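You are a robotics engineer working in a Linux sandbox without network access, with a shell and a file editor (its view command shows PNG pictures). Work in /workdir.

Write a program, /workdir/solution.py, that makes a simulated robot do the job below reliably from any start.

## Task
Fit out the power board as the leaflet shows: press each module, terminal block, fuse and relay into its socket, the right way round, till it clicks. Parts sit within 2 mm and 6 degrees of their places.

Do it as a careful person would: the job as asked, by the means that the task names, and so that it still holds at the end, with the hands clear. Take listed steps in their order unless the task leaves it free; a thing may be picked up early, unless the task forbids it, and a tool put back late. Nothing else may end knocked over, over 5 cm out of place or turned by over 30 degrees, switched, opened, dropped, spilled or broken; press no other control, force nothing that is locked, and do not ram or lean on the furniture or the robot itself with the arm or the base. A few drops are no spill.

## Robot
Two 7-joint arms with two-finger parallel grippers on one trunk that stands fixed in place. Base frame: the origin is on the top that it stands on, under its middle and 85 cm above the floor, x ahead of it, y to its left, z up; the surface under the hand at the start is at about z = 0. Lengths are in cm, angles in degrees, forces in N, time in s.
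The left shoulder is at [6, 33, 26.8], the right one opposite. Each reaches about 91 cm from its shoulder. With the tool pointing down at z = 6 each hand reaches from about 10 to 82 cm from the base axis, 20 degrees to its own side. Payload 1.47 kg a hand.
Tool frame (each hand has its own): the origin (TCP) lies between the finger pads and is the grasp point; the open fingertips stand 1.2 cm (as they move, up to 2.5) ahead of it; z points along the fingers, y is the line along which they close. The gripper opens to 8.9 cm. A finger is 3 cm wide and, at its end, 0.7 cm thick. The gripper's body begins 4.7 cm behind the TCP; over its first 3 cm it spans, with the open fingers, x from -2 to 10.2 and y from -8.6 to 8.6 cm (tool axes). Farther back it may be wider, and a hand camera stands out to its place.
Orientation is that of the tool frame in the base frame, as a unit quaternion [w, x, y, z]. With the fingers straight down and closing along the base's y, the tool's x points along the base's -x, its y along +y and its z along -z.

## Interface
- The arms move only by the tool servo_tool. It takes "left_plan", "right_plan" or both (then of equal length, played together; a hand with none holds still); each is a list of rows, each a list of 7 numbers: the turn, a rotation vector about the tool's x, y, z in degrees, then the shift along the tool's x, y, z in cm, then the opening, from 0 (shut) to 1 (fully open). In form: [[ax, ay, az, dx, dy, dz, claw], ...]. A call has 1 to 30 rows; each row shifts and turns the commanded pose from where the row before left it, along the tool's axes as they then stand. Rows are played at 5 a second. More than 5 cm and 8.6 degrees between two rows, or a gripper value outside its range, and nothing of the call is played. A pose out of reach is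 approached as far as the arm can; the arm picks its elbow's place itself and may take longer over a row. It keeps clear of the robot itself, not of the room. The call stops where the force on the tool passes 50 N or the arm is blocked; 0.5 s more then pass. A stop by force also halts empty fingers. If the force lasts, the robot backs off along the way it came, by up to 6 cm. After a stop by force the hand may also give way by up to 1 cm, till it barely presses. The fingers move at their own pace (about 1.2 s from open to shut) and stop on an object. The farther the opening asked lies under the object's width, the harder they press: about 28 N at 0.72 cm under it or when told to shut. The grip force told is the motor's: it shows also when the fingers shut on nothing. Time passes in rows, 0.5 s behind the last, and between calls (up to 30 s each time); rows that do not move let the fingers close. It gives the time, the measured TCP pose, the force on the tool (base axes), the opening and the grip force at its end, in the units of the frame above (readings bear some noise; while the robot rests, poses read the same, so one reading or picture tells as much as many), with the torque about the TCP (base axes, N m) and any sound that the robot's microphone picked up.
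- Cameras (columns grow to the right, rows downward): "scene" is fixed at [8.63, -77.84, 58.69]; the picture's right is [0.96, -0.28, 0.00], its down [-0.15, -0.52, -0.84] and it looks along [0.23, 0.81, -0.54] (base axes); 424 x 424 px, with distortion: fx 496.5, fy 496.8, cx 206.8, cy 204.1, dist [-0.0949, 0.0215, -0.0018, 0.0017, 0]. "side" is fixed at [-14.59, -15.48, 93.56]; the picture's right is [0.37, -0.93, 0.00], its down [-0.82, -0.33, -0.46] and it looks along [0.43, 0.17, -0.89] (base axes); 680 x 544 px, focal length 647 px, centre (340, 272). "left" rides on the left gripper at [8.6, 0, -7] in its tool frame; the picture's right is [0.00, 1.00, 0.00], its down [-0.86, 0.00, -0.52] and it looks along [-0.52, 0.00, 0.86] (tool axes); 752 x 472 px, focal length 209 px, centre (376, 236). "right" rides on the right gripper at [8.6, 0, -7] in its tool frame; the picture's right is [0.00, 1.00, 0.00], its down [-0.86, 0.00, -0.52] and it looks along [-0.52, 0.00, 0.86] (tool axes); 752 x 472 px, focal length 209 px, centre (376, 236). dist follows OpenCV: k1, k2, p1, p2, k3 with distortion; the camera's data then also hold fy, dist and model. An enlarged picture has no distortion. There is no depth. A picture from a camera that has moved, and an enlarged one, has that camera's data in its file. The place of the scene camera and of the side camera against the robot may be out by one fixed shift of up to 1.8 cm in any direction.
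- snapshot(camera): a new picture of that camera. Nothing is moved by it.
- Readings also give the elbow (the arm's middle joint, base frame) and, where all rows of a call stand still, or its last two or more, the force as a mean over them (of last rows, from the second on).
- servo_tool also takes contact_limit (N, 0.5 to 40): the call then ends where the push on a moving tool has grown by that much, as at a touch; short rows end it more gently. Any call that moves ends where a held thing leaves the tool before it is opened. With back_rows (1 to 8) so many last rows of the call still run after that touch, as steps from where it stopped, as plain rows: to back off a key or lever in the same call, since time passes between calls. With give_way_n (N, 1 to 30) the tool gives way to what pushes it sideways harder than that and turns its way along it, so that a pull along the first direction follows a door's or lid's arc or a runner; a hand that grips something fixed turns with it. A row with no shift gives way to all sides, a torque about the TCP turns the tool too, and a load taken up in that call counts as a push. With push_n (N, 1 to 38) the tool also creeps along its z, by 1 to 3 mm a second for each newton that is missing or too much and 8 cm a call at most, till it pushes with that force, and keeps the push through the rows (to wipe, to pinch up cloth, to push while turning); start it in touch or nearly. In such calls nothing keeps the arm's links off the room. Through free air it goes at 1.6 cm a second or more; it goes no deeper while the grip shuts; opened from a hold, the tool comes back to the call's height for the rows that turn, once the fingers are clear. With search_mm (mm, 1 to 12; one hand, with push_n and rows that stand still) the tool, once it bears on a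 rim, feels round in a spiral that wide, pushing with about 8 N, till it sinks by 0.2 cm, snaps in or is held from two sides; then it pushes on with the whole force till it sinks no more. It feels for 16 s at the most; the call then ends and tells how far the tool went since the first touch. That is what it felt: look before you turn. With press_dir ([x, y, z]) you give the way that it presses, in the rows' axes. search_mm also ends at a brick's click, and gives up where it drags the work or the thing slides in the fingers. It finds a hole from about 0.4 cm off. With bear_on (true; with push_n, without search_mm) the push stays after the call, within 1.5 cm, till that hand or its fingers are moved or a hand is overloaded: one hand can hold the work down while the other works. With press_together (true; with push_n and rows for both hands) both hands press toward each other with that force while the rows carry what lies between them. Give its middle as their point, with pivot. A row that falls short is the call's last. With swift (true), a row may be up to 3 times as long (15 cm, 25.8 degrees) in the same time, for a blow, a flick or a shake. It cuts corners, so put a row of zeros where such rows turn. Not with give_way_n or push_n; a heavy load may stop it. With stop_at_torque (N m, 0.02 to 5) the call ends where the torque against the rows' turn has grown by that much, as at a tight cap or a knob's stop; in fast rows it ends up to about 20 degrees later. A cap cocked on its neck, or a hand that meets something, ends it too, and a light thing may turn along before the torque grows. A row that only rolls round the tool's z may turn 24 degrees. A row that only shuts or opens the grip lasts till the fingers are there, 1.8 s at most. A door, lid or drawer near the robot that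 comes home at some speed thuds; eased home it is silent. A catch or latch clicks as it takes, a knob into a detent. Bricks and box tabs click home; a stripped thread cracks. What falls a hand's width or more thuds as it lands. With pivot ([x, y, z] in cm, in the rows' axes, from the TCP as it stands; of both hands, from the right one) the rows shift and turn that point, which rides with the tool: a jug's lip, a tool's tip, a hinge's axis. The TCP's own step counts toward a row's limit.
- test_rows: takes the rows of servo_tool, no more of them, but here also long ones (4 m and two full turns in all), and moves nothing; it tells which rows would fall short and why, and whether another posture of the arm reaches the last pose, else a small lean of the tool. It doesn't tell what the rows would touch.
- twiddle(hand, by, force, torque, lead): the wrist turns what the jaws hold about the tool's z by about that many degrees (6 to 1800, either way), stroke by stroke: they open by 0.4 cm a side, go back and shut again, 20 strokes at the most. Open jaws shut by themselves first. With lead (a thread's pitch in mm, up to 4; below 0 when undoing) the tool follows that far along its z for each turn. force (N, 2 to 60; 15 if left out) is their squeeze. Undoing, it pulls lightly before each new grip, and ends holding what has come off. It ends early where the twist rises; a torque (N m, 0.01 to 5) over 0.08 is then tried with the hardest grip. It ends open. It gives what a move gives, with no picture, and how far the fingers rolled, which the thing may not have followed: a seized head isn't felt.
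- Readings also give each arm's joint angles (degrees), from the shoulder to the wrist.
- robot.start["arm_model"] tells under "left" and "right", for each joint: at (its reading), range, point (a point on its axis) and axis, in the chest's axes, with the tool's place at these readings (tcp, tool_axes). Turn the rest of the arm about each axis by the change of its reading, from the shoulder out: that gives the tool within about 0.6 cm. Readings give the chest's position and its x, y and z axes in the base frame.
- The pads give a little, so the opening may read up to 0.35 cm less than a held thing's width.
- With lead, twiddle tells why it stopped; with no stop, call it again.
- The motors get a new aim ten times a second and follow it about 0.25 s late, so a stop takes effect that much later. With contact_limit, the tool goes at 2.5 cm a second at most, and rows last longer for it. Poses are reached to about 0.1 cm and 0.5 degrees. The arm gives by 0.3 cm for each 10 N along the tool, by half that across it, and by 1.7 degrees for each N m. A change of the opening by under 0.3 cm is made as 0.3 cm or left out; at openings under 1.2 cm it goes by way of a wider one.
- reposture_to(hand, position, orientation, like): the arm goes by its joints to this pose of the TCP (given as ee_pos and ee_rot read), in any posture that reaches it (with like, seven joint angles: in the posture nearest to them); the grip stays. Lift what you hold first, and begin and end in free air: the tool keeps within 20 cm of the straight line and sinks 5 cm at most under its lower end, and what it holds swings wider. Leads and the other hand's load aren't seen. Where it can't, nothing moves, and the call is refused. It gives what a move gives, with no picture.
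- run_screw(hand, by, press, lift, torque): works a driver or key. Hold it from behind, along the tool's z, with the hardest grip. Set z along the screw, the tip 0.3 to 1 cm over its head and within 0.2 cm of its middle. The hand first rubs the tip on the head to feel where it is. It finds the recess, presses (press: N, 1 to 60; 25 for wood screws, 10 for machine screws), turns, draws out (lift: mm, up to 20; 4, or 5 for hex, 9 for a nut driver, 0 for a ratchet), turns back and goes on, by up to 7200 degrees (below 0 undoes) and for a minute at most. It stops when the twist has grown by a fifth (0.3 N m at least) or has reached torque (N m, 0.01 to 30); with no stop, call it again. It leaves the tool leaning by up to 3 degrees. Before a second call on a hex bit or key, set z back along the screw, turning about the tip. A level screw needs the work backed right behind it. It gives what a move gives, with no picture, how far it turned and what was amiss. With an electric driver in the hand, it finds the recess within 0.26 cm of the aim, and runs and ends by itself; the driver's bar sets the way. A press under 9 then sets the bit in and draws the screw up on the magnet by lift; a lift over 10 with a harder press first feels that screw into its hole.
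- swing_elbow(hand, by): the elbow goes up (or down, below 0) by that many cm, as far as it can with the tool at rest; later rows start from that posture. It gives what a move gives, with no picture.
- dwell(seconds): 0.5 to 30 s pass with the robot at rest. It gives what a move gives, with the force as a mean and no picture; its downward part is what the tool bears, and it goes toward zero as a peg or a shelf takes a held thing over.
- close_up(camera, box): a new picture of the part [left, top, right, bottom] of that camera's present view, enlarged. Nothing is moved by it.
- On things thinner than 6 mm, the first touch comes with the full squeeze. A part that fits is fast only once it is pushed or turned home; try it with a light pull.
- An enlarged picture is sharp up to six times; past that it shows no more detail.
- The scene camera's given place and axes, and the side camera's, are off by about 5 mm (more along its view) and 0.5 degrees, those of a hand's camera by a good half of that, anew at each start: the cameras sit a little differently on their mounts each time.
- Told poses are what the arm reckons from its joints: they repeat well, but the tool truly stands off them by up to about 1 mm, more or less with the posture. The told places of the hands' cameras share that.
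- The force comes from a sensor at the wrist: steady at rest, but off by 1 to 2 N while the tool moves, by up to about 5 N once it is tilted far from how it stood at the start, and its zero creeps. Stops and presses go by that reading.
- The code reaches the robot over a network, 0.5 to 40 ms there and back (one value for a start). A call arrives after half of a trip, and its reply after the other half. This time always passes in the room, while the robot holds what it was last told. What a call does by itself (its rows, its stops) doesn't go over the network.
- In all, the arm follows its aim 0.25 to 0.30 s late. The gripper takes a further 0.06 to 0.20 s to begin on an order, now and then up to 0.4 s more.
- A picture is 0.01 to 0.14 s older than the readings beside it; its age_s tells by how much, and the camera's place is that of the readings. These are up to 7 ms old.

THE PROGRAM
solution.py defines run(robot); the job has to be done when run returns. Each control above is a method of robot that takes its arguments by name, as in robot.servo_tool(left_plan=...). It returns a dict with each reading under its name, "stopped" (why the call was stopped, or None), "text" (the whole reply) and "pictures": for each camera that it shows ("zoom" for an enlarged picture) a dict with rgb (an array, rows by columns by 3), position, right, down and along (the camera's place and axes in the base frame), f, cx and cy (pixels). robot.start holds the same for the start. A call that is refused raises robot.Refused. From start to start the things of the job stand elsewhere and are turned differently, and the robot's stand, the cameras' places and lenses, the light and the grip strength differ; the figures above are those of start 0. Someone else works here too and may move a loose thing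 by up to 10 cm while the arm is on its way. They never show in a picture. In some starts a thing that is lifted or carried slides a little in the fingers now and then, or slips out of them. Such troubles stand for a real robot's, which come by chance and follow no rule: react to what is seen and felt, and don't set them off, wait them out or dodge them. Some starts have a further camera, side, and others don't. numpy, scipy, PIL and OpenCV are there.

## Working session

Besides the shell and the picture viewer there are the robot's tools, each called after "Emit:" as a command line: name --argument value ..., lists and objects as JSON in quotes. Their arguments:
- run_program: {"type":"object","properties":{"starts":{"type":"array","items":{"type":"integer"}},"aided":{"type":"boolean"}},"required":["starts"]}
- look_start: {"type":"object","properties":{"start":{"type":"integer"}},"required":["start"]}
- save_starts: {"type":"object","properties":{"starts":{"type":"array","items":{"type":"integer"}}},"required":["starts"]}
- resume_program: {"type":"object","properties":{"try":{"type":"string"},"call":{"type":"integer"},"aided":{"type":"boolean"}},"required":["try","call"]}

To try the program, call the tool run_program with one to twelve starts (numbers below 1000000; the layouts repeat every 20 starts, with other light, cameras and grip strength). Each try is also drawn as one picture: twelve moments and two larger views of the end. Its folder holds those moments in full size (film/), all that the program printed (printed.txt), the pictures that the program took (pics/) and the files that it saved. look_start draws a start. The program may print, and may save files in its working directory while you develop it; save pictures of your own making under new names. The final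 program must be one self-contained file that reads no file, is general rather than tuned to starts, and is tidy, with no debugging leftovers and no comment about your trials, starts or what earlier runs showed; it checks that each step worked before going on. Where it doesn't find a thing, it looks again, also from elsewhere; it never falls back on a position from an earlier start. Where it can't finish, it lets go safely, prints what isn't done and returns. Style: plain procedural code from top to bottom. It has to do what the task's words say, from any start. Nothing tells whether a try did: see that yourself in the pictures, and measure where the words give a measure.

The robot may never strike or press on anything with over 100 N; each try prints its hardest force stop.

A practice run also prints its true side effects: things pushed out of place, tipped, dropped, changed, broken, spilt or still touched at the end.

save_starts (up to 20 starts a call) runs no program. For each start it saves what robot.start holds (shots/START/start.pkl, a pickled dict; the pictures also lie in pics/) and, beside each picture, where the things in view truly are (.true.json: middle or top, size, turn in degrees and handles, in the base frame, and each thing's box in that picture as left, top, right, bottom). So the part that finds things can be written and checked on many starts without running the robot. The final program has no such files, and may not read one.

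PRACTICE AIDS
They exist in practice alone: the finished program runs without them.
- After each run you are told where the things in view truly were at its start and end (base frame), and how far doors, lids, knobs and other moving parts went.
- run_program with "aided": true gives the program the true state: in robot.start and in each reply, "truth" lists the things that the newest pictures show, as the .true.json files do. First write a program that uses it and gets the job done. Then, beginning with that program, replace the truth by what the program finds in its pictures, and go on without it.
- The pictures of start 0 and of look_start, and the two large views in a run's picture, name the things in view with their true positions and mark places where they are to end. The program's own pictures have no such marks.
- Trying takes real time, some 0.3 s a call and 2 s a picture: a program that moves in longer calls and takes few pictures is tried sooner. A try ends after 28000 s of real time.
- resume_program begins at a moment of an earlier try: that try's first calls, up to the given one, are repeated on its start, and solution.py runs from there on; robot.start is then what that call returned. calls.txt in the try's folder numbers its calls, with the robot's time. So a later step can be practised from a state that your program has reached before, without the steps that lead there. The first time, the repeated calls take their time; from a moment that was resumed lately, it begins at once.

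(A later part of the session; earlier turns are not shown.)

Emit:
run_program --starts '[200,201,202,203,204,205,206,207,208,209]'

```text
start 200: the program ran to its end; ended at 855 s after 659 calls; force stops 0; side effects: none; picture: runs/037_start200/film.png
truly, at the start (base frame, cm): plug-in relay middle [30.0, 19.3, 2.7], turned 167.0 degrees; plug-in relay middle [31.4, 11.4, 2.7], turned 0.0 degrees; red blade fuse middle [17.0, 11.9, 0.9], turned -111.0 degrees; blue blade fuse middle [19.7, 10.1, 1.1], turned 24.0 degrees; yellow blade fuse middle [24.4, 18.0, 1.6], turned -95.0 degrees; small terminal block middle [19.9, -31.7, 1.0], turned -151.0 degrees; large terminal block middle [21.3, -15.8, 1.9], turned 164.0 degrees; driver module middle [33.2, -33.7, 1.0], turned -137.0 degrees; controller module middle [33.5, -19.8, 1.6], turned 83.0 degrees; long relay middle [62.9, 14.9, 26.3], turned -82.0 degrees; relays drawer middle [66.9, 20.8, 30.7], slid to 0.0 (shut 0.0, open 11.8); boards drawer middle [66.8, 17.9, 35.0], slid to 0.0 (shut 0.0, open 11.8); fifth-lowest-row far-left drawer middle [66.9, 20.8, 26.2], slid to 0.0 (shut 0.0, open 11.8); terminals drawer middle [66.9, 14.9, 30.7], slid to 0.0 (shut 0.0, open 11.8); micro servo middle [65.8, 20.8, 21.1], turned -98.0 degrees; fifth-lowest-row second-from-left drawer middle [66.9, 14.9, 26.2], slid to 0.0 (shut 0.0, open 11.8)
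truly, at the end (base frame, cm): plug-in relay middle [31.3, 3.6, 4.1], turned -90.0 degrees; plug-in relay middle [31.3, -1.4, 4.1], turned -90.0 degrees; red blade fuse middle [27.1, 4.0, 3.3], turned -90.0 degrees; blue blade fuse middle [27.1, 0.8, 3.3], turned -90.0 degrees; yellow blade fuse middle [27.1, -2.4, 3.3], turned -90.0 degrees; small terminal block middle [23.5, 2.6, 3.2], turned -90.0 degrees; large terminal block middle [23.5, -4.2, 3.2], turned -90.0 degrees; driver module middle [31.1, -6.0, 3.3], turned -90.0 degrees; controller module middle [29.3, -10.2, 3.0], turned -90.0 degrees; alcohol dispenser dish middle [25.0, 75.0, 10.0], slid to -0.0 (shut 0.0, open 0.7); servo horn middle [29.9, 42.8, 7.1], turned to -0.0 degrees (shut -92.0, open 92.0); practice board middle [27.0, 54.0, 0.8], turned -86.0 degrees; three-way terminal block middle [32.8, 56.5, 0.7], turned -62.0 degrees; servo angle dial middle [24.1, 43.8, 3.9], turned to -0.0 degrees (shut -90.0, open 90.0); jumper wire middle [27.0, 62.9, 0.2], turned -15.0 degrees; jumper wire middle [22.9, 60.1, 0.2], turned -55.0 degrees
truly, parts that move: relays drawer slides from 0 (shut) to 118 (open) mm: 0 at the start, 0 to 0 on the way, 0 at the end; boards drawer slides from 0 (shut) to 118 (open) mm: 0 at the start, 0 to 0 on the way, 0 at the end; fifth-lowest-row far-left drawer slides from 0 (shut) to 118 (open) mm: 0 at the start, 0 to 0 on the way, 0 at the end; terminals drawer slides from 0 (shut) to 118 (open) mm: 0 at the start, 0 to 0 on the way, 0 at the end; fifth-lowest-row second-from-left drawer slides from 0 (shut) to 118 (open) mm: 0 at the start, 0 to 0 on the way, 0 at the end; servo horn turns from -92 (shut) to 92 (open) degrees: -0 at the start, -0 to -0 on the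 way, -0 at the end; sweep button slides from 0 (shut) to 3 (open) mm: -0 at the start, -0 to -0 on the way, -0 at the end; servo tester switch turns from -12 (shut) to 12 (open) degrees: -12 at the start, -12 to -12 on the way, -12 at the end
Setback with the large terminal block: the large terminal block is no longer where it was
All parts are in their sockets.

start 201: the program ran to its end; ended at 897 s after 700 calls; force stops 0; side effects: none; picture: runs/037_start201/film.png
truly, at the start (base frame, cm): plug-in relay middle [29.6, 14.4, 2.7], turned -161.0 degrees; plug-in relay middle [32.7, 9.5, 2.7], turned -103.0 degrees; red blade fuse middle [25.4, 17.1, 1.1], turned -14.0 degrees; blue blade fuse middle [23.0, 10.6, 2.2], turned -90.0 degrees; yellow blade fuse middle [25.0, 28.3, 0.2], turned 28.0 degrees; small terminal block middle [16.9, -26.1, 0.6], turned 30.0 degrees; large terminal block middle [24.9, -15.8, 1.9], turned -17.0 degrees; driver module middle [34.4, -23.1, 1.9], turned 19.0 degrees; controller module middle [28.0, -19.2, 1.6], turned -87.0 degrees; relays drawer middle [66.9, 20.8, 30.7], slid to 0.0 (shut 0.0, open 11.8); fifth-lowest-row far-left drawer middle [66.9, 20.8, 26.2], slid to 0.0 (shut 0.0, open 11.8); micro servo middle [65.8, 20.8, 21.1], turned -98.0 degrees; boards drawer middle [66.8, 17.9, 35.0], slid to 0.0 (shut 0.0, open 11.8); terminals drawer middle [66.9, 14.9, 30.7], slid to 0.0 (shut 0.0, open 11.8); fifth-lowest-row second-from-left drawer middle [66.9, 14.9, 26.2], slid to 0.0 (shut 0.0, open 11.8); fourth-lowest-row far-left drawer middle [66.9, 20.8, 21.7], slid to 0.0 (shut 0.0, open 11.8)
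truly, at the end (base frame, cm): plug-in relay middle [31.3, -1.4, 4.1], turned -90.0 degrees; plug-in relay middle [31.3, 3.6, 4.1], turned -90.0 degrees; red blade fuse middle [27.1, 4.0, 3.3], turned 90.0 degrees; blue blade fuse middle [27.1, 0.8, 3.3], turned -90.0 degrees; yellow blade fuse middle [27.1, -2.4, 3.2], turned -90.0 degrees; small terminal block middle [23.5, 2.6, 3.2], turned -90.0 degrees; large terminal block middle [23.5, -4.2, 3.2], turned -90.0 degrees; driver module middle [31.1, -6.0, 3.3], turned -90.0 degrees; controller module middle [29.3, -10.2, 3.1], turned -90.0 degrees; alcohol dispenser dish middle [25.0, 75.0, 10.0], slid to -0.0 (shut 0.0, open 0.7); servo horn middle [29.9, 42.8, 7.1], turned to -0.0 degrees (shut -92.0, open 92.0); practice board middle [27.0, 54.0, 0.8], turned -86.0 degrees; servo angle dial middle [24.1, 43.8, 3.9], turned to -0.0 degrees (shut -90.0, open 90.0); three-way terminal block middle [32.8, 56.5, 0.7], turned -62.0 degrees; jumper wire middle [27.0, 62.9, 0.2], turned -15.0 degrees; jumper wire middle [22.9, 60.1, 0.2], turned -55.0 degrees
truly, parts that move: relays drawer slides from 0 (shut) to 118 (open) mm: 0 at the start, 0 to 0 on the way, 0 at the end; fifth-lowest-row far-left drawer slides from 0 (shut) to 118 (open) mm: 0 at the start, 0 to 0 on the way, 0 at the end; boards drawer slides from 0 (shut) to 118 (open) mm: 0 at the start, 0 to 0 on the way, 0 at the end; terminals drawer slides from 0 (shut) to 118 (open) mm: 0 at the start, 0 to 0 on the way, 0 at the end; fifth-lowest-row second-from-left drawer slides from 0 (shut) to 118 (open) mm: 0 at the start, 0 to 0 on the way, 0 at the end; fourth-lowest-row far-left drawer slides from 0 (shut) to 118 (open) mm: 0 at the start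, 0 to 0 on the way, 0 at the end; sweep button slides from 0 (shut) to 3 (open) mm: -0 at the start, -0 to -0 on the way, -0 at the end; servo horn turns from -92 (shut) to 92 (open) degrees: -0 at the start, -0 to -0 on the way, -0 at the end
Setback with the yellow blade fuse: the yellow blade fuse is no longer where it was
All parts are in their sockets.

start 202: the program ran to its end; ended at 1537 s after 1126 calls; force stops 0; side effects: none; picture: runs/037_start202/film.png
truly, at the start (base frame, cm): plug-in relay middle [27.1, 18.6, 1.8], turned 125.0 degrees; plug-in relay middle [30.7, 2.7, 2.7], turned -57.0 degrees; red blade fuse middle [23.0, 4.8, 2.2], turned -90.0 degrees; blue blade fuse middle [17.5, 0.2, 0.2], turned 154.0 degrees; yellow blade fuse middle [18.8, 13.1, 0.2], turned -171.0 degrees; small terminal block middle [17.3, -27.1, 1.0], turned 107.0 degrees; large terminal block middle [23.0, -27.8, 1.9], turned -85.0 degrees; driver module middle [33.4, -33.4, 1.9], turned -175.0 degrees; controller module middle [31.2, -27.8, 1.6], turned -96.0 degrees; relays drawer middle [66.9, 10.8, 30.7], slid to 0.0 (shut 0.0, open 11.8); fifth-lowest-row far-left drawer middle [66.9, 10.8, 26.2], slid to 0.0 (shut 0.0, open 11.8); micro servo middle [65.8, 10.8, 21.1], turned -98.0 degrees; fourth-lowest-row far-left drawer middle [66.9, 10.8, 21.7], slid to 0.0 (shut 0.0, open 11.8); boards drawer middle [66.8, 7.9, 35.0], slid to 0.0 (shut 0.0, open 11.8); terminals drawer middle [66.9, 4.9, 30.7], slid to 0.0 (shut 0.0, open 11.8); fifth-lowest-row second-from-left drawer middle [66.9, 4.9, 26.2], slid to 0.0 (shut 0.0, open 11.8)
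truly, at the end (base frame, cm): plug-in relay middle [31.2, -6.5, 4.1], turned -90.0 degrees; plug-in relay middle [31.3, -11.4, 4.1], turned -90.0 degrees; red blade fuse middle [27.1, -6.1, 3.2], turned -90.0 degrees; blue blade fuse middle [27.1, -9.3, 3.3], turned -90.0 degrees; yellow blade fuse middle [27.1, -12.5, 3.2], turned 90.0 degrees; small terminal block middle [23.5, -7.5, 3.2], turned -90.0 degrees; large terminal block middle [23.5, -14.3, 3.2], turned -90.0 degrees; driver module middle [31.1, -16.1, 3.3], turned -90.0 degrees; controller module middle [29.3, -20.3, 3.0], turned -90.0 degrees; alcohol dispenser dish middle [25.0, 65.0, 10.0], slid to -0.0 (shut 0.0, open 0.7); alcohol dispenser middle [25.0, 65.0, 4.4], turned -90.0 degrees; jumper wire middle [26.9, 52.9, 0.2], turned -15.0 degrees; practice board middle [27.0, 44.0, 0.8], turned -86.0 degrees; three-way terminal block middle [32.8, 46.5, 0.7], turned -62.0 degrees; servo horn middle [29.9, 32.8, 7.1], turned to -0.0 degrees (shut -92.0, open 92.0); printed block middle [25.5, 77.2, 1.3], turned -66.0 degrees
truly, parts that move: relays drawer slides from 0 (shut) to 118 (open) mm: 0 at the start, 0 to 0 on the way, 0 at the end; fifth-lowest-row far-left drawer slides from 0 (shut) to 118 (open) mm: 0 at the start, 0 to 0 on the way, 0 at the end; fourth-lowest-row far-left drawer slides from 0 (shut) to 118 (open) mm: 0 at the start, 0 to 0 on the way, 0 at the end; boards drawer slides from 0 (shut) to 118 (open) mm: 0 at the start, 0 to 0 on the way, 0 at the end; terminals drawer slides from 0 (shut) to 118 (open) mm: 0 at the start, 0 to 0 on the way, 0 at the end; fifth-lowest-row second-from-left drawer slides from 0 (shut) to 118 (open) mm: 0 at the start, 0 to 0 on the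 way, 0 at the end; servo horn turns from -92 (shut) to 92 (open) degrees: -0 at the start, -0 to -0 on the way, -0 at the end; sweep button slides from 0 (shut) to 3 (open) mm: -0 at the start, -0 to -0 on the way, -0 at the end
Setback with the small terminal block: the left arm was stopped on its way: the small terminal block has left the fingers
Setback with the small terminal block: the right hand did not get where it was sent: the small terminal block has left the fingers
The small terminal block is not to be found.
Setback with the small terminal block: the small terminal block is no longer where it was
All parts are in their sockets.

start 203: the program ran to its end; ended at 1172 s after 868 calls; force stops 1, the hardest at 50 N; side effects: none; picture: runs/037_start203/film.png
truly, at the start (base frame, cm): plug-in relay middle [29.8, 18.2, 2.7], turned 108.0 degrees; plug-in relay middle [27.7, 10.5, 2.7], turned -175.0 degrees; red blade fuse middle [20.1, 12.8, 1.1], turned 61.0 degrees; blue blade fuse middle [5.1, 7.3, 0.2], turned -39.0 degrees; yellow blade fuse middle [17.5, 24.1, 0.2], turned -91.0 degrees; small terminal block middle [9.8, -19.6, 1.0], turned 26.0 degrees; large terminal block middle [20.5, -17.0, 1.9], turned 154.0 degrees; driver module middle [27.3, -32.7, 1.0], turned 5.0 degrees; controller module middle [26.2, -17.8, 1.6], turned -96.0 degrees; breadboard middle [56.9, -3.0, 21.8], turned -90.0 degrees; batteries drawer middle [61.8, -6.0, 35.0], slid to 0.0 (shut 0.0, open 11.8); bolts drawer middle [61.9, -9.0, 30.7], slid to 0.0 (shut 0.0, open 11.8); servos drawer middle [61.9, -3.0, 30.7], slid to 0.0 (shut 0.0, open 11.8); nuts drawer middle [61.9, -14.9, 30.7], slid to 0.0 (shut 0.0, open 11.8); fifth-lowest-row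 sixth-from-left drawer middle [61.9, -9.0, 26.2], slid to 0.0 (shut 0.0, open 11.8); proto drawer middle [61.8, -17.9, 35.0], slid to 0.0 (shut 0.0, open 11.8)
truly, at the end (base frame, cm): plug-in relay middle [26.3, -1.4, 4.1], turned -90.0 degrees; plug-in relay middle [26.3, 3.6, 4.1], turned -90.0 degrees; red blade fuse middle [22.1, 4.0, 3.3], turned 90.0 degrees; blue blade fuse middle [22.1, 0.8, 3.3], turned 90.0 degrees; yellow blade fuse middle [22.1, -2.4, 3.2], turned 90.0 degrees; small terminal block middle [18.5, 2.6, 3.2], turned -90.0 degrees; large terminal block middle [18.5, -4.2, 3.2], turned -90.0 degrees; driver module middle [26.1, -6.0, 3.3], turned -91.0 degrees; controller module middle [24.3, -10.2, 3.0], turned -90.0 degrees; alcohol dispenser dish middle [20.0, 75.0, 10.0], slid to -0.0 (shut 0.0, open 0.7); servo horn middle [24.9, 42.8, 7.1], turned to -0.0 degrees (shut -92.0, open 92.0); three-way terminal block middle [27.8, 56.5, 0.7], turned -62.0 degrees; practice board middle [22.0, 54.0, 0.8], turned -86.0 degrees; servo angle dial middle [19.1, 43.8, 3.9], turned to -0.0 degrees (shut -90.0, open 90.0); jumper wire middle [22.0, 62.9, 0.2], turned -15.0 degrees; jumper wire middle [17.9, 60.1, 0.2], turned -55.0 degrees
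truly, parts that move: batteries drawer slides from 0 (shut) to 118 (open) mm: 0 at the start, 0 to 0 on the way, 0 at the end; bolts drawer slides from 0 (shut) to 118 (open) mm: 0 at the start, 0 to 0 on the way, 0 at the end; servos drawer slides from 0 (shut) to 118 (open) mm: 0 at the start, 0 to 0 on the way, 0 at the end; nuts drawer slides from 0 (shut) to 118 (open) mm: 0 at the start, 0 to 0 on the way, 0 at the end; fifth-lowest-row sixth-from-left drawer slides from 0 (shut) to 118 (open) mm: 0 at the start, 0 to 0 on the way, 0 at the end; proto drawer slides from 0 (shut) to 118 (open) mm: 0 at the start, 0 to 0 on the way, 0 at the end; boards drawer slides from 0 (shut) to 118 (open) mm: 0 at the start, 0 to 0 on the way, 0 at the end; relays drawer slides from 0 (shut) to 118 (open) mm: 0 at the start, 0 to 0 on the way, 0 at the end
Setback with the small terminal block: the left arm finds no way to the part
Setback with the small terminal block: the left hand does not get clear of the part: out of reach
Setback with the red blade fuse: the left hand did not get where it was sent: out of reach
All parts are in their sockets.

start 204: the program ran to its end; ended at 1016 s after 793 calls; force stops 0; side effects: none; picture: runs/037_start204/film.png
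truly, at the start (base frame, cm): plug-in relay middle [28.8, 26.5, 1.4], turned -143.0 degrees; plug-in relay middle [26.4, 11.4, 2.7], turned 0.0 degrees; red blade fuse middle [20.5, 15.2, 1.1], turned -16.0 degrees; blue blade fuse middle [11.5, 7.7, 0.2], turned 38.0 degrees; yellow blade fuse middle [14.2, 23.9, 0.2], turned -118.0 degrees; small terminal block middle [12.3, -14.0, 1.0], turned 140.0 degrees; large terminal block middle [18.0, -17.8, 1.9], turned -85.0 degrees; driver module middle [30.3, -21.6, 1.9], turned -154.0 degrees; controller module middle [26.2, -17.8, 1.6], turned -96.0 degrees; micro servo middle [60.8, 20.8, 21.1], turned -98.0 degrees; fifth-lowest-row far-left drawer middle [61.9, 20.8, 26.2], slid to 0.0 (shut 0.0, open 11.8); long relay middle [57.9, 14.9, 26.3], turned -82.0 degrees; fourth-lowest-row far-left drawer middle [61.9, 20.8, 21.7], slid to 0.0 (shut 0.0, open 11.8); relays drawer middle [61.9, 20.8, 30.7], slid to 0.0 (shut 0.0, open 11.8); battery holder middle [59.6, 19.5, 15.4], turned -88.0 degrees; fifth-lowest-row second-from-left drawer middle [61.9, 14.9, 26.2], slid to 0.0 (shut 0.0, open 11.8)
truly, at the end (base frame, cm): plug-in relay middle [26.3, -1.5, 4.1], turned -90.0 degrees; plug-in relay middle [26.3, 3.5, 4.1], turned -90.0 degrees; red blade fuse middle [22.1, 3.9, 3.3], turned 90.0 degrees; blue blade fuse middle [22.1, 0.7, 3.3], turned -90.0 degrees; yellow blade fuse middle [22.1, -2.4, 3.3], turned -90.0 degrees; small terminal block middle [18.5, 2.6, 3.2], turned -90.0 degrees; large terminal block middle [18.5, -4.2, 3.2], turned -90.0 degrees; driver module middle [26.1, -6.0, 3.3], turned -90.0 degrees; controller module middle [24.3, -10.2, 3.0], turned -90.0 degrees; alcohol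 dispenser dish middle [20.0, 75.0, 10.0], slid to -0.0 (shut 0.0, open 0.7); servo horn middle [24.9, 42.8, 7.1], turned to -0.0 degrees (shut -92.0, open 92.0); three-way terminal block middle [27.8, 56.5, 0.7], turned -62.0 degrees; practice board middle [22.0, 54.0, 0.8], turned -86.0 degrees; jumper wire middle [22.0, 62.9, 0.2], turned -15.0 degrees; servo angle dial middle [19.1, 43.8, 3.9], turned to -0.0 degrees (shut -90.0, open 90.0); alcohol dispenser middle [20.0, 75.0, 4.4], turned -90.0 degrees
truly, parts that move: fifth-lowest-row far-left drawer slides from 0 (shut) to 118 (open) mm: 0 at the start, 0 to 0 on the way, 0 at the end; fourth-lowest-row far-left drawer slides from 0 (shut) to 118 (open) mm: 0 at the start, 0 to 0 on the way, 0 at the end; relays drawer slides from 0 (shut) to 118 (open) mm: 0 at the start, 0 to 0 on the way, 0 at the end; fifth-lowest-row second-from-left drawer slides from 0 (shut) to 118 (open) mm: 0 at the start, 0 to 0 on the way, 0 at the end; boards drawer slides from 0 (shut) to 118 (open) mm: 0 at the start, 0 to 0 on the way, 0 at the end; terminals drawer slides from 0 (shut) to 118 (open) mm: 0 at the start, 0 to 0 on the way, 0 at the end; servo horn turns from -92 (shut) to 92 (open) degrees: -0 at the start, -0 to -0 on the way, -0 at the end; bolts drawer slides from 0 (shut) to 118 (open) mm: 0 at the start, 0 to 0 on the way, 0 at the end
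Setback with the plug-in relay: the right arm was stopped on its way: the plug-in relay has left the fingers
All parts are in their sockets.

start 205: the program ran to its end; ended at 769 s after 616 calls; force stops 0; side effects: none; picture: runs/037_start205/film.png
truly, at the start (base frame, cm): plug-in relay middle [32.7, 32.5, 1.8], turned 126.0 degrees; plug-in relay middle [31.4, 16.4, 2.7], turned 0.0 degrees; red blade fuse middle [23.0, 19.8, 2.2], turned -90.0 degrees; blue blade fuse middle [23.0, 15.6, 2.2], turned -90.0 degrees; yellow blade fuse middle [25.1, 25.7, 1.1], turned -166.0 degrees; small terminal block middle [22.5, -17.6, 1.9], turned 13.0 degrees; large terminal block middle [18.9, -3.9, 1.9], turned -39.0 degrees; driver module middle [30.9, -21.7, 1.9], turned -102.0 degrees; controller module middle [31.2, -12.8, 1.6], turned -96.0 degrees; large capacitor middle [64.5, 8.0, 30.8], turned -90.0 degrees; batteries drawer middle [66.8, -1.0, 35.0], slid to 0.0 (shut 0.0, open 11.8); breadboard middle [62.0, 2.0, 21.8], turned -90.0 degrees; servos drawer middle [66.9, 2.0, 30.7], slid to 0.0 (shut 0.0, open 11.8); small heat sink middle [64.8, -4.0, 25.5], turned -80.0 degrees; bolts drawer middle [66.9, -4.0, 30.7], slid to 0.0 (shut 0.0, open 11.8); caps drawer middle [66.9, 8.0, 30.7], slid to 0.0 (shut 0.0, open 11.8)
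truly, at the end (base frame, cm): plug-in relay middle [31.3, 3.6, 4.1], turned -90.0 degrees; plug-in relay middle [31.3, 8.6, 4.1], turned -90.0 degrees; red blade fuse middle [27.1, 9.0, 3.2], turned -90.0 degrees; blue blade fuse middle [27.1, 5.8, 3.3], turned -90.0 degrees; yellow blade fuse middle [27.1, 2.5, 3.3], turned 90.0 degrees; small terminal block middle [23.5, 7.6, 3.2], turned -90.0 degrees; large terminal block middle [23.5, 0.8, 3.2], turned -90.0 degrees; driver module middle [31.1, -1.0, 3.3], turned -90.0 degrees; controller module middle [29.3, -5.2, 3.0], turned -90.0 degrees; servo horn middle [29.9, 47.8, 7.1], turned to -0.0 degrees (shut -92.0, open 92.0); servo angle dial middle [24.1, 48.8, 3.9], turned to -0.0 degrees (shut -90.0, open 90.0); practice board middle [27.0, 59.0, 0.8], turned -86.0 degrees; alcohol dispenser dish middle [25.0, 80.0, 10.0], slid to -0.0 (shut 0.0, open 0.7); three-way terminal block middle [32.8, 61.5, 0.7], turned -62.0 degrees; servo tester switch middle [23.7, 44.4, 3.2], turned to -12.0 degrees (shut -12.0, open 12.0); battery pack middle [29.1, 41.2, 4.6], turned -90.0 degrees
truly, parts that move: batteries drawer slides from 0 (shut) to 118 (open) mm: 0 at the start, 0 to 0 on the way, 0 at the end; servos drawer slides from 0 (shut) to 118 (open) mm: 0 at the start, 0 to 0 on the way, 0 at the end; bolts drawer slides from 0 (shut) to 118 (open) mm: 0 at the start, 0 to 0 on the way, 0 at the end; caps drawer slides from 0 (shut) to 118 (open) mm: 0 at the start, 0 to 0 on the way, 0 at the end; servo horn turns from -92 (shut) to 92 (open) degrees: -0 at the start, -0 to -0 on the way, -0 at the end; relays drawer slides from 0 (shut) to 118 (open) mm: 0 at the start, 0 to 0 on the way, 0 at the end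; fifth-lowest-row far-left drawer slides from 0 (shut) to 118 (open) mm: 0 at the start, 0 to 0 on the way, 0 at the end; fourth-lowest-row far-left drawer slides from 0 (shut) to 118 (open) mm: 0 at the start, 0 to 0 on the way, 0 at the end
All parts are in their sockets.

start 206: the program ran to its end; ended at 748 s after 619 calls; force stops 0; side effects: none; picture: runs/037_start206/film.png
truly, at the start (base frame, cm): plug-in relay middle [37.9, 21.8, 1.8], turned 90.0 degrees; plug-in relay middle [34.5, 12.3, 2.7], turned -154.0 degrees; red blade fuse middle [24.5, 15.2, 1.6], turned -93.0 degrees; blue blade fuse middle [23.0, 10.6, 2.2], turned -90.0 degrees; yellow blade fuse middle [18.1, 23.0, 0.2], turned -173.0 degrees; small terminal block middle [33.3, -34.6, 1.0], turned 72.0 degrees; large terminal block middle [23.0, -17.8, 1.9], turned -85.0 degrees; driver module middle [28.4, -30.5, 1.0], turned -22.0 degrees; controller module middle [32.6, -16.2, 1.6], turned -10.0 degrees; breadboard middle [61.9, -3.0, 21.8], turned -90.0 degrees; power board leaflet middle [47.8, -3.0, 13.3], turned -90.0 degrees; fifth-lowest-row far-left drawer middle [66.9, 20.9, 26.2], slid to 0.0 (shut 0.0, open 11.8); relays drawer middle [66.9, 20.9, 30.7], slid to 0.0 (shut 0.0, open 11.8); fourth-lowest-row far-left drawer middle [66.9, 20.9, 21.7], slid to 0.0 (shut 0.0, open 11.8); fifth-lowest-row sixth-from-left drawer middle [66.9, -8.9, 26.2], slid to 0.0 (shut 0.0, open 11.8); long relay middle [62.9, 14.9, 26.3], turned -82.0 degrees
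truly, at the end (base frame, cm): plug-in relay middle [31.3, -1.4, 4.1], turned -91.0 degrees; plug-in relay middle [31.3, 3.6, 4.1], turned -90.0 degrees; red blade fuse middle [27.1, 4.0, 3.3], turned 90.0 degrees; blue blade fuse middle [27.1, 0.8, 3.2], turned -90.0 degrees; yellow blade fuse middle [27.1, -2.4, 3.3], turned -90.0 degrees; small terminal block middle [23.5, 2.6, 3.2], turned -90.0 degrees; large terminal block middle [23.5, -4.2, 3.2], turned -90.0 degrees; driver module middle [31.1, -6.0, 3.3], turned -90.0 degrees; controller module middle [29.3, -10.2, 3.0], turned -90.0 degrees; servo horn middle [29.9, 42.8, 7.1], turned to -0.0 degrees (shut -92.0, open 92.0); practice board middle [27.0, 54.0, 0.8], turned -86.0 degrees; three-way terminal block middle [32.8, 56.5, 0.7], turned -62.0 degrees; servo angle dial middle [24.1, 43.8, 3.9], turned to -0.0 degrees (shut -90.0, open 90.0); jumper wire middle [20.6, 47.8, 0.2], turned 50.0 degrees; servo tester switch middle [23.7, 39.4, 3.2], turned to -12.0 degrees (shut -12.0, open 12.0); servo tester middle [26.5, 40.0, 3.5], turned -90.0 degrees
truly, parts that move: fifth-lowest-row far-left drawer slides from 0 (shut) to 118 (open) mm: 0 at the start, 0 to 0 on the way, 0 at the end; relays drawer slides from 0 (shut) to 118 (open) mm: 0 at the start, 0 to 0 on the way, 0 at the end; fourth-lowest-row far-left drawer slides from 0 (shut) to 118 (open) mm: 0 at the start, 0 to 0 on the way, 0 at the end; fifth-lowest-row sixth-from-left drawer slides from 0 (shut) to 118 (open) mm: 0 at the start, 0 to 0 on the way, 0 at the end; boards drawer slides from 0 (shut) to 118 (open) mm: 0 at the start, 0 to 0 on the way, 0 at the end; fifth-lowest-row second-from-left drawer slides from 0 (shut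) to 118 (open) mm: 0 at the start, 0 to 0 on the way, 0 at the end; terminals drawer slides from 0 (shut) to 118 (open) mm: 0 at the start, 0 to 0 on the way, 0 at the end; servo horn turns from -92 (shut) to 92 (open) degrees: -0 at the start, -0 to -0 on the way, -0 at the end
Setback with the red blade fuse: the red blade fuse is no longer where it was
All parts are in their sockets.

start 207: the program ran to its end; ended at 3060 s after 2112 calls; force stops 0; side effects: none; picture: runs/037_start207/film.png
truly, at the start (base frame, cm): plug-in relay middle [38.1, 26.3, 1.4], turned 123.0 degrees; plug-in relay middle [32.5, 11.8, 2.7], turned -45.0 degrees; red blade fuse middle [17.6, 14.7, 0.6], turned 142.0 degrees; blue blade fuse middle [23.0, 10.6, 2.2], turned -90.0 degrees; yellow blade fuse middle [24.9, 17.5, 1.1], turned 2.0 degrees; small terminal block middle [17.5, -21.4, 1.0], turned -11.0 degrees; large terminal block middle [19.8, -17.3, 1.9], turned -85.0 degrees; driver module middle [35.3, -33.4, 1.0], turned -146.0 degrees; controller module middle [32.7, -18.1, 1.6], turned 143.0 degrees; fifth-lowest-row seventh-from-left drawer middle [66.9, -14.9, 26.2], slid to 0.0 (shut 0.0, open 11.8); power board leaflet middle [47.8, -3.0, 13.3], turned -90.0 degrees; fourth-lowest-row seventh-from-left drawer middle [66.9, -14.9, 21.7], slid to 0.0 (shut 0.0, open 11.8); fourth-lowest-row far-right drawer middle [66.8, -20.9, 21.7], slid to 0.0 (shut 0.0, open 11.8); mushroom button cap middle [67.0, -21.0, 21.6], turned -90.0 degrees; fifth-lowest-row sixth-from-left drawer middle [66.9, -9.0, 26.2], slid to 0.0 (shut 0.0, open 11.8); bolts drawer middle [66.9, -9.0, 30.7], slid to 0.0 (shut 0.0, open 11.8)
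truly, at the end (base frame, cm): plug-in relay middle [30.9, -7.0, 2.7], turned -179.0 degrees; plug-in relay middle [30.9, 15.4, 5.0], turned -89.0 degrees; red blade fuse middle [26.7, 15.7, 4.2], turned 91.0 degrees; blue blade fuse middle [26.7, 12.5, 4.2], turned -89.0 degrees; yellow blade fuse middle [26.8, 9.3, 4.2], turned -89.0 degrees; small terminal block middle [23.1, 14.2, 4.2], turned -89.0 degrees; large terminal block middle [23.2, 7.4, 4.2], turned -89.0 degrees; driver module middle [30.8, 5.7, 4.1], turned -89.0 degrees; controller module middle [29.1, 1.5, 3.8], turned -89.0 degrees; servo horn middle [29.9, 42.8, 7.1], turned to -0.0 degrees (shut -92.0, open 92.0); practice board middle [27.0, 54.0, 0.8], turned -86.0 degrees; servo angle dial middle [24.1, 43.8, 3.9], turned to -0.0 degrees (shut -90.0, open 90.0); three-way terminal block middle [32.8, 56.5, 0.7], turned -62.0 degrees; jumper wire middle [27.0, 62.9, 0.2], turned -15.0 degrees; jumper wire middle [22.9, 60.1, 0.2], turned -55.0 degrees; jumper wire middle [20.6, 47.8, 0.2], turned 50.0 degrees
truly, parts that move: fifth-lowest-row seventh-from-left drawer slides from 0 (shut) to 118 (open) mm: 0 at the start, 0 to 0 on the way, 0 at the end; fourth-lowest-row seventh-from-left drawer slides from 0 (shut) to 118 (open) mm: 0 at the start, 0 to 0 on the way, 0 at the end; fourth-lowest-row far-right drawer slides from 0 (shut) to 118 (open) mm: 0 at the start, 0 to 0 on the way, 0 at the end; fifth-lowest-row sixth-from-left drawer slides from 0 (shut) to 118 (open) mm: 0 at the start, 0 to 0 on the way, 0 at the end; bolts drawer slides from 0 (shut) to 118 (open) mm: 0 at the start, 0 to 0 on the way, 0 at the end; fifth-lowest-row far-left drawer slides from 0 (shut) to 118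 (open) mm: 0 at the start, 0 to 0 on the way, 0 at the end; fourth-lowest-row far-left drawer slides from 0 (shut) to 118 (open) mm: 0 at the start, 0 to 0 on the way, 0 at the end; servo horn turns from -92 (shut) to 92 (open) degrees: -0 at the start, -0 to -0 on the way, -0 at the end
Setback with the red blade fuse: the fingers met something on their way to the red blade fuse
Setback with the red blade fuse: the right arm was stopped on its way: the red blade fuse has left the fingers
Setback with the plug-in relay: the plug-in relay is no longer where it was
Setback with the plug-in relay: the power board is not where it was
Setback with the plug-in relay: the power board is not where it was
Setback with the plug-in relay: the power board is not where it was
Setback with the plug-in relay: the power board is not where it was
Setback with the plug-in relay: the power board is not where it was
Setback with the plug-in relay: the power board is not where it was
Setback with the plug-in relay: the power board is not where it was
Setback with the plug-in relay: the right hand did not get where it was sent: stopped in row 2 (right hand): the force on the tool changed by as much as was asked; the commanded pose now lies on the row's line, as far along as the tool got
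Setback with the plug-in relay: the power board is not where it was
Setback with the plug-in relay: the power board is not where it was
Setback with the plug-in relay: the power board is not where it was
Setback with the plug-in relay: the power board is not where it was
Setback with the plug-in relay: the power board is not where it was
Setback with the plug-in relay: the power board is not where it was
Setback with the plug-in relay: the power board is not where it was
Setback with the plug-in relay: the power board is not where it was
Setback with the plug-in relay: the right hand did not get where it was sent: stopped in row 2 (right hand): the force on the tool changed by as much as was asked; the commanded pose now lies on the row's line, as far along as the tool got
Setback with the plug-in relay: the power board is not where it was
Setback with the plug-in relay: the right hand did not get where it was sent: stopped in row 2 (right hand): the force on the tool changed by as much as was asked; the commanded pose now lies on the row's line, as far along as the tool got
Setback with the plug-in relay: the power board is not where it was
Setback with the plug-in relay: the power board is not where it was
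Setback with the plug-in relay: the power board is not where it was
Not done: plug-in relay

start 208: the program ran to its end; ended at 873 s after 699 calls; force stops 0; side effects: none; picture: runs/037_start208/film.png
truly, at the start (base frame, cm): plug-in relay middle [37.3, 26.2, 1.8], turned -55.0 degrees; plug-in relay middle [34.3, 11.1, 2.7], turned -27.0 degrees; red blade fuse middle [25.2, 15.2, 1.1], turned -76.0 degrees; blue blade fuse middle [17.5, 12.1, 0.2], turned -74.0 degrees; yellow blade fuse middle [19.5, 27.5, 0.2], turned 154.0 degrees; small terminal block middle [24.0, -27.0, 1.9], turned -103.0 degrees; large terminal block middle [21.4, -20.3, 1.9], turned -72.0 degrees; driver module middle [33.8, -25.7, 1.9], turned 41.0 degrees; controller module middle [31.2, -17.8, 1.6], turned -96.0 degrees; power board leaflet middle [48.0, -1.0, 13.3], turned -90.0 degrees; breadboard middle [61.9, -3.0, 21.8], turned -90.0 degrees; relay middle [63.0, 20.8, 30.3], turned -90.0 degrees; wide printed plate middle [63.3, -6.0, 15.0], turned -90.0 degrees; short socket strip middle [63.8, -5.7, 15.5], turned -104.0 degrees; fifth-lowest-row fifth-from-left drawer middle [66.9, -3.0, 26.2], slid to 0.0 (shut 0.0, open 11.8); servos drawer middle [66.9, -3.0, 30.7], slid to 0.0 (shut 0.0, open 11.8)
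truly, at the end (base frame, cm): plug-in relay middle [31.3, 3.6, 4.1], turned -90.0 degrees; plug-in relay middle [31.3, -1.4, 4.1], turned -90.0 degrees; red blade fuse middle [27.1, 4.0, 3.3], turned -90.0 degrees; blue blade fuse middle [27.1, 0.8, 3.3], turned -90.0 degrees; yellow blade fuse middle [27.1, -2.4, 3.2], turned -90.0 degrees; small terminal block middle [23.5, 2.6, 3.2], turned -90.0 degrees; large terminal block middle [23.5, -4.2, 3.2], turned -90.0 degrees; driver module middle [31.1, -6.0, 3.3], turned -90.0 degrees; controller module middle [29.3, -10.2, 3.0], turned -90.0 degrees; servo horn middle [29.9, 42.8, 7.1], turned to -0.0 degrees (shut -92.0, open 92.0); practice board middle [27.0, 54.0, 0.8], turned -86.0 degrees; three-way terminal block middle [32.8, 56.5, 0.7], turned -62.0 degrees; servo angle dial middle [24.1, 43.8, 3.9], turned to -0.0 degrees (shut -90.0, open 90.0); jumper wire middle [27.0, 62.9, 0.2], turned -15.0 degrees; jumper wire middle [22.9, 60.1, 0.2], turned -55.0 degrees; alcohol dispenser middle [25.0, 75.0, 4.4], turned -90.0 degrees
truly, parts that move: fifth-lowest-row fifth-from-left drawer slides from 0 (shut) to 118 (open) mm: 0 at the start, 0 to 0 on the way, 0 at the end; servos drawer slides from 0 (shut) to 118 (open) mm: 0 at the start, 0 to 0 on the way, 0 at the end; bolts drawer slides from 0 (shut) to 118 (open) mm: 0 at the start, 0 to 0 on the way, 0 at the end; batteries drawer slides from 0 (shut) to 118 (open) mm: 0 at the start, 0 to 0 on the way, 0 at the end; servo horn turns from -92 (shut) to 92 (open) degrees: -0 at the start, -0 to -0 on the way, -0 at the end; sweep button slides from 0 (shut) to 3 (open) mm: -0 at the start, -0 to -0 on the way, -0 at the end; servo angle dial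 turns from -90 (shut) to 90 (open) degrees: -0 at the start, -0 to -0 on the way, -0 at the end; servo tester switch turns from -12 (shut) to 12 (open) degrees: -12 at the start, -12 to -12 on the way, -12 at the end
Setback with the small terminal block: the left arm was stopped on its way: the small terminal block has left the fingers
Setback with the yellow blade fuse: the right arm was stopped on its way: the yellow blade fuse has left the fingers
All parts are in their sockets.

start 209: the program ran to its end; ended at 883 s after 674 calls; force stops 0; side effects: none; picture: runs/037_start209/film.png
truly, at the start (base frame, cm): plug-in relay middle [29.7, 24.9, 1.8], turned 93.0 degrees; plug-in relay middle [29.1, 12.3, 2.7], turned 21.0 degrees; red blade fuse middle [16.3, 15.8, 0.2], turned -98.0 degrees; blue blade fuse middle [19.1, 9.8, 1.1], turned -35.0 degrees; yellow blade fuse middle [21.9, 29.1, 0.2], turned 26.0 degrees; small terminal block middle [13.7, -24.7, 1.0], turned 99.0 degrees; large terminal block middle [16.2, -20.6, 0.8], turned 82.0 degrees; driver module middle [34.7, -23.7, 1.9], turned 51.0 degrees; controller module middle [28.6, -19.0, 1.6], turned 125.0 degrees; power board leaflet middle [47.8, -3.0, 13.3], turned -90.0 degrees; fifth-lowest-row seventh-from-left drawer middle [66.9, -14.9, 26.2], slid to 0.0 (shut 0.0, open 11.8); fifth-lowest-row sixth-from-left drawer middle [66.9, -9.0, 26.2], slid to 0.0 (shut 0.0, open 11.8); fourth-lowest-row seventh-from-left drawer middle [66.9, -14.9, 21.7], slid to 0.0 (shut 0.0, open 11.8); nuts drawer middle [66.9, -14.9, 30.7], slid to 0.0 (shut 0.0, open 11.8); fourth-lowest-row sixth-from-left drawer middle [66.9, -9.0, 21.7], slid to 0.0 (shut 0.0, open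 11.8); bolts drawer middle [66.9, -9.0, 30.7], slid to 0.0 (shut 0.0, open 11.8)
truly, at the end (base frame, cm): plug-in relay middle [31.3, 3.6, 4.1], turned -90.0 degrees; plug-in relay middle [31.3, -1.4, 4.1], turned -90.0 degrees; red blade fuse middle [27.1, 4.0, 3.2], turned -90.0 degrees; blue blade fuse middle [27.1, 0.8, 3.2], turned 90.0 degrees; yellow blade fuse middle [27.1, -2.4, 3.3], turned 90.0 degrees; small terminal block middle [23.5, 2.6, 3.2], turned -90.0 degrees; large terminal block middle [23.5, -4.2, 3.2], turned -90.0 degrees; driver module middle [31.1, -6.0, 3.3], turned -90.0 degrees; controller module middle [29.3, -10.2, 3.0], turned -90.0 degrees; alcohol dispenser dish middle [25.0, 75.0, 10.0], slid to -0.0 (shut 0.0, open 0.7); servo horn middle [29.9, 42.8, 7.1], turned to -0.0 degrees (shut -92.0, open 92.0); practice board middle [27.0, 54.0, 0.8], turned -86.0 degrees; servo angle dial middle [24.1, 43.8, 3.9], turned to -0.0 degrees (shut -90.0, open 90.0); three-way terminal block middle [32.8, 56.5, 0.7], turned -62.0 degrees; jumper wire middle [27.0, 62.9, 0.2], turned -15.0 degrees; jumper wire middle [22.9, 60.1, 0.2], turned -55.0 degrees
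truly, parts that move: fifth-lowest-row seventh-from-left drawer slides from 0 (shut) to 118 (open) mm: 0 at the start, 0 to 0 on the way, 0 at the end; fifth-lowest-row sixth-from-left drawer slides from 0 (shut) to 118 (open) mm: 0 at the start, 0 to 0 on the way, 0 at the end; fourth-lowest-row seventh-from-left drawer slides from 0 (shut) to 118 (open) mm: 0 at the start, 0 to 0 on the way, 0 at the end; nuts drawer slides from 0 (shut) to 118 (open) mm: 0 at the start, 0 to 0 on the way, 0 at the end; fourth-lowest-row sixth-from-left drawer slides from 0 (shut) to 118 (open) mm: 0 at the start, 0 to 0 on the way, 0 at the end; bolts drawer slides from 0 (shut) to 118 (open) mm: 0 at the start, 0 to 0 on the way, 0 at the end; fifth-lowest-row far-right drawer slides from 0 (shut) to 118 (open) mm: 4 at the start, 4 to 4 on the way, 4 at the end; batteries drawer slides from 0 (shut) to 118 (open) mm: 0 at the start, 0 to 0 on the way, 0 at the end
All parts are in their sockets.
```

```bash
cd /workdir
ls runs/037_start207 | head; ls runs/037_start207/pics | wc -l; sed -n '1,5p' runs/037_start207/calls.txt | cut -c1-300; cat runs/037_start207/printed.txt | head -12 | cut -c1-200
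```

```text
calls.txt
film
film.png
pics
printed.txt
solution.py
1024
1 1.0 s servo_tool
2 2.5 s servo_tool
3 3.5 s servo_tool
4 4.8 s servo_tool
5 7.3 s reposture_to
Setback with the red blade fuse: the fingers met something on their way to the red blade fuse
Setback with the red blade fuse: the right arm was stopped on its way: the red blade fuse has left the fingers
Setback with the plug-in relay: the plug-in relay is no longer where it was
Setback with the plug-in relay: the power board is not where it was
Setback with the plug-in relay: the power board is not where it was
Setback with the plug-in relay: the power board is not where it was
Setback with the plug-in relay: the power board is not where it was
Setback with the plug-in relay: the power board is not where it was
Setback with the plug-in relay: the power board is not where it was
Setback with the plug-in relay: the power board is not where it was
Setback with the plug-in relay: the right hand did not get where it was sent: stopped in row 2 (right hand): the force on the tool changed by as much as was asked; the commanded pose now lies on the r
Setback with the plug-in relay: the power board is not where it was
```

View /workdir/runs/037_start207/film.png

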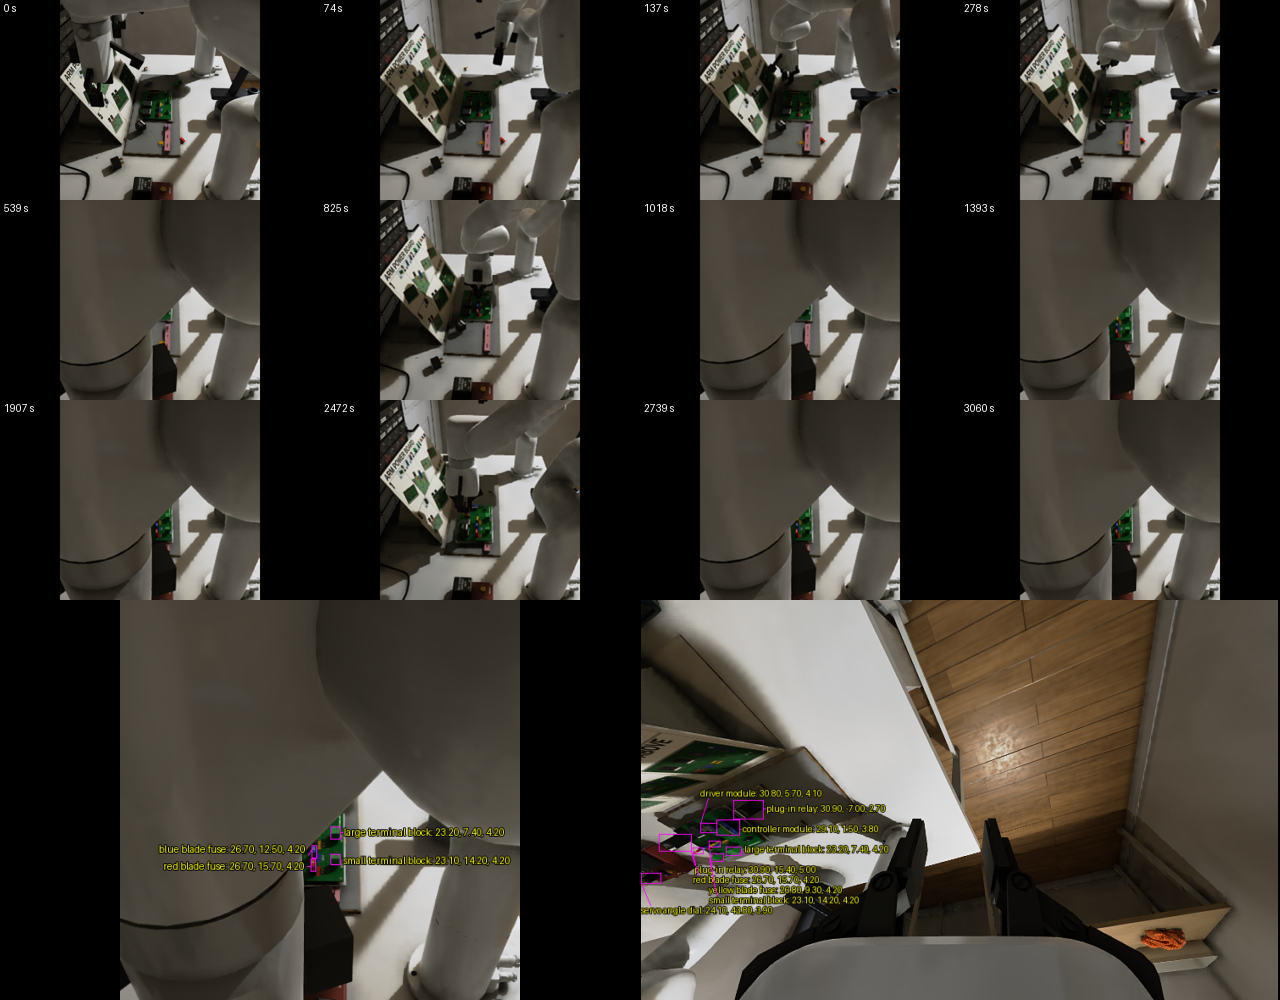

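```bash
cd /workdir && ls runs/037_start207/pics | awk 'NR%2==0' | sed -n '1,600p' | tr '\n' ' ' | cut -c1-1500; echo; cat runs/037_start207/pics/$(ls runs/037_start207/pics | grep json | sed -n 200p) | cut -c1-600; echo; awk '$2>950 && $2<1250' runs/037_start207/calls.txt | awk '{printf "%s:%s:%s ", $1,$2,substr($4,1,5)}' | cut -c1-6000
```

```text
000_left.png 000_right.png 000_scene.png 000_side.png 010_zoom.png 014_zoom.png 015_zoom.png 018_zoom.png 022_zoom.png 027_zoom.png 033_zoom.png 036_zoom.png 040_zoom.png 048_zoom.png 049_zoom.png 052_zoom.png 057_zoom.png 061_zoom.png 067_zoom.png 070_zoom.png 074_zoom.png 079_zoom.png 080_zoom.png 088_zoom.png 089_zoom.png 093_zoom.png 096_zoom.png 1000_zoom.png 1003_zoom.png 1011_zoom.png 1019_zoom.png 1020_zoom.png 1029_zoom.png 1030_zoom.png 1035_zoom.png 1036_zoom.png 1039_zoom.png 1042_zoom.png 1049_zoom.png 1053_zoom.png 105_zoom.png 1060_zoom.png 1063_zoom.png 1064_zoom.png 1073_zoom.png 1074_zoom.png 1077_zoom.png 1078_zoom.png 1082_zoom.png 1085_zoom.png 108_zoom.png 1090_zoom.png 1093_zoom.png 1100_zoom.png 1103_zoom.png 1104_zoom.png 1114_zoom.png 1115_zoom.png 1118_zoom.png 1119_zoom.png 1123_zoom.png 1126_zoom.png 1136_zoom.png 1139_zoom.png 1152_zoom.png 1155_zoom.png 1164_zoom.png 1167_zoom.png 116_zoom.png 1174_zoom.png 1181_zoom.png 1182_zoom.png 1191_zoom.png 1192_zoom.png 1195_zoom.png 1196_zoom.png 1200_zoom.png 1203_zoom.png 1208_zoom.png 1211_zoom.png 1219_zoom.png 121_zoom.png 1222_zoom.png 1223_zoom.png 122_zoom.png 1232_zoom.png 1233_zoom.png 1236_zoom.png 1237_zoom.png 1241_zoom.png 1244_zoom.png 1252_zoom.png 1255_zoom.png 1268_zoom.png 126_zoom.png 1271_zoom.png 127_zoom.png 1282_zoom.png 1285_zoom.png 1292_zoom.png 1295_zoom.png 1296_zoom.png 1305_zoom.png 1306_zoom.png 1309_zoom.png 1310_zoom.png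 1313_zoom.png 1316_zoom.png 1322_zoom.png 1325_z

{"position": [19.14, -5.9, 35.06], "right": [-0.0006, 1.0, -0.003], "down": [0.8538, 0.0021, 0.5204], "along": [0.5204, -0.0022, -0.8539], "f": 338.2, "cx": 379.5, "cy": 344.3, "age_s": 0.028}

686:952.0:repos 687:953.0:dwell 688:953.0:close 689:953.4:close 690:954.9:repos 691:955.9:dwell 692:956.0:close 693:957.1:close 694:959.6:repos 695:960.6:dwell 696:960.6:close 697:960.7:close 698:964.7:repos 699:965.8:dwell 700:965.8:close 701:967.2:repos 702:969.0:repos 703:970.1:dwell 704:970.1:close 705:972.7:repos 706:975.1:repos 707:976.1:dwell 708:976.1:close 709:978.1:repos 710:979.9:repos 711:981.2:repos 712:982.9:repos 713:985.9:repos 714:986.9:dwell 715:986.9:close 716:991.5:repos 717:994.3:repos 718:995.4:dwell 719:995.4:close 720:996.6:repos 721:998.5:repos 722:999.6:dwell 723:999.6:close 724:1001.6:repos 725:1003.5:repos 726:1005.1:repos 727:1006.1:dwell 728:1006.1:close 729:1007.0:close 730:1009.9:repos 731:1010.9:dwell 732:1010.9:close 733:1012.1:repos 734:1013.2:dwell 735:1013.2:close 736:1015.1:repos 737:1016.1:dwell 738:1016.1:close 739:1017.9:repos 740:1018.9:dwell 741:1018.9:close 742:1021.5:repos 743:1022.5:dwell 744:1022.6:close 745:1024.7:repos 746:1025.7:dwell 747:1025.7:close 748:1028.7:repos 749:1029.7:dwell 750:1029.7:close 751:1030.4:close 752:1033.2:repos 753:1034.3:dwell 754:1034.3:close 755:1037.5:repos 756:1038.5:dwell 757:1038.6:close 758:1040.7:repos 759:1041.7:dwell 760:1041.7:close 761:1044.5:servo 762:1047.0:repos 763:1048.0:dwell 764:1048.0:close 765:1050.4:servo 766:1051.4:dwell 767:1051.4:close 768:1052.4:servo 769:1054.7:servo 770:1056.1:servo 771:1057.2:servo 772:1058.4:servo 773:1059.4:dwell 774:1059.4:close 775:1060.8:repos 776:1061.8:dwell 777:1061.8:close 778:1062.0:close 779:1064.1:dwell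 780:1066.7:repos 781:1069.5:servo 782:1070.6:servo 783:1074.3:servo 784:1077.1:repos 785:1078.1:dwell 786:1078.2:close 787:1078.6:close 788:1081.9:repos 789:1084.8:repos 790:1086.1:repos 791:1087.1:dwell 792:1087.1:close 793:1087.5:close 794:1091.5:repos 795:1092.5:dwell 796:1092.5:close 797:1095.5:repos 798:1096.5:dwell 799:1096.5:close 800:1098.8:repos 801:1100.3:repos 802:1103.0:repos 803:1105.0:repos 804:1106.0:dwell 805:1106.1:close 806:1106.2:close 807:1109.0:repos 808:1110.9:repos 809:1114.2:repos 810:1115.3:dwell 811:1115.3:close 812:1116.8:close 813:1121.6:repos 814:1125.1:repos 815:1126.1:dwell 816:1126.1:close 817:1127.5:repos 818:1128.9:repos 819:1129.9:dwell 820:1129.9:close 821:1131.9:repos 822:1132.9:dwell 823:1132.9:close 824:1135.0:repos 825:1136.0:dwell 826:1136.0:close 827:1139.6:repos 828:1142.0:repos 829:1145.3:repos 830:1146.4:dwell 831:1146.4:close 832:1147.0:close 833:1150.7:repos 834:1153.0:repos 835:1155.2:repos 836:1156.2:dwell 837:1156.2:close 838:1157.7:close 839:1160.9:repos 840:1161.9:dwell 841:1161.9:close 842:1164.5:repos 843:1166.9:repos 844:1167.9:dwell 845:1167.9:close 846:1170.3:repos 847:1171.4:dwell 848:1171.4:close 849:1174.1:repos 850:1175.1:dwell 851:1175.1:close 852:1177.1:repos 853:1178.1:dwell 854:1178.1:close 855:1180.8:repos 856:1183.2:repos 857:1185.1:repos 858:1187.7:repos 859:1189.0:repos 860:1190.3:repos 861:1192.9:repos 862:1193.9:dwell 863:1193.9:close 864:1196.2:repos 865:1197.8:repos 866:1199.9:repos 867:1203.0:repos 868:1204.0:dwell 869:1204.1:close 870:1204.7:close 871:1207.8:repos 872:1208.9:dwell 873:1208.9:close 874:1210.0:close 875:1214.3:repos 876:1217.0:repos 877:1218.0:dwell 878:1218.0:close 879:1221.2:repos 880:1223.5:repos 881:1225.8:repos 882:1228.0:repos 883:1229.1:dwell 884:1229.1:close 885:1231.5:repos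 886:1234.8:repos 887:1237.3:repos 888:1238.3:dwell 889:1238.3:close 890:1238.4:close 891:1240.7:repos 892:1241.8:dwell 893:1241.8:close 894:1244.9:repos 895:1245.9:dwell 896:1245.9:close 897:1248.6:repos 
```

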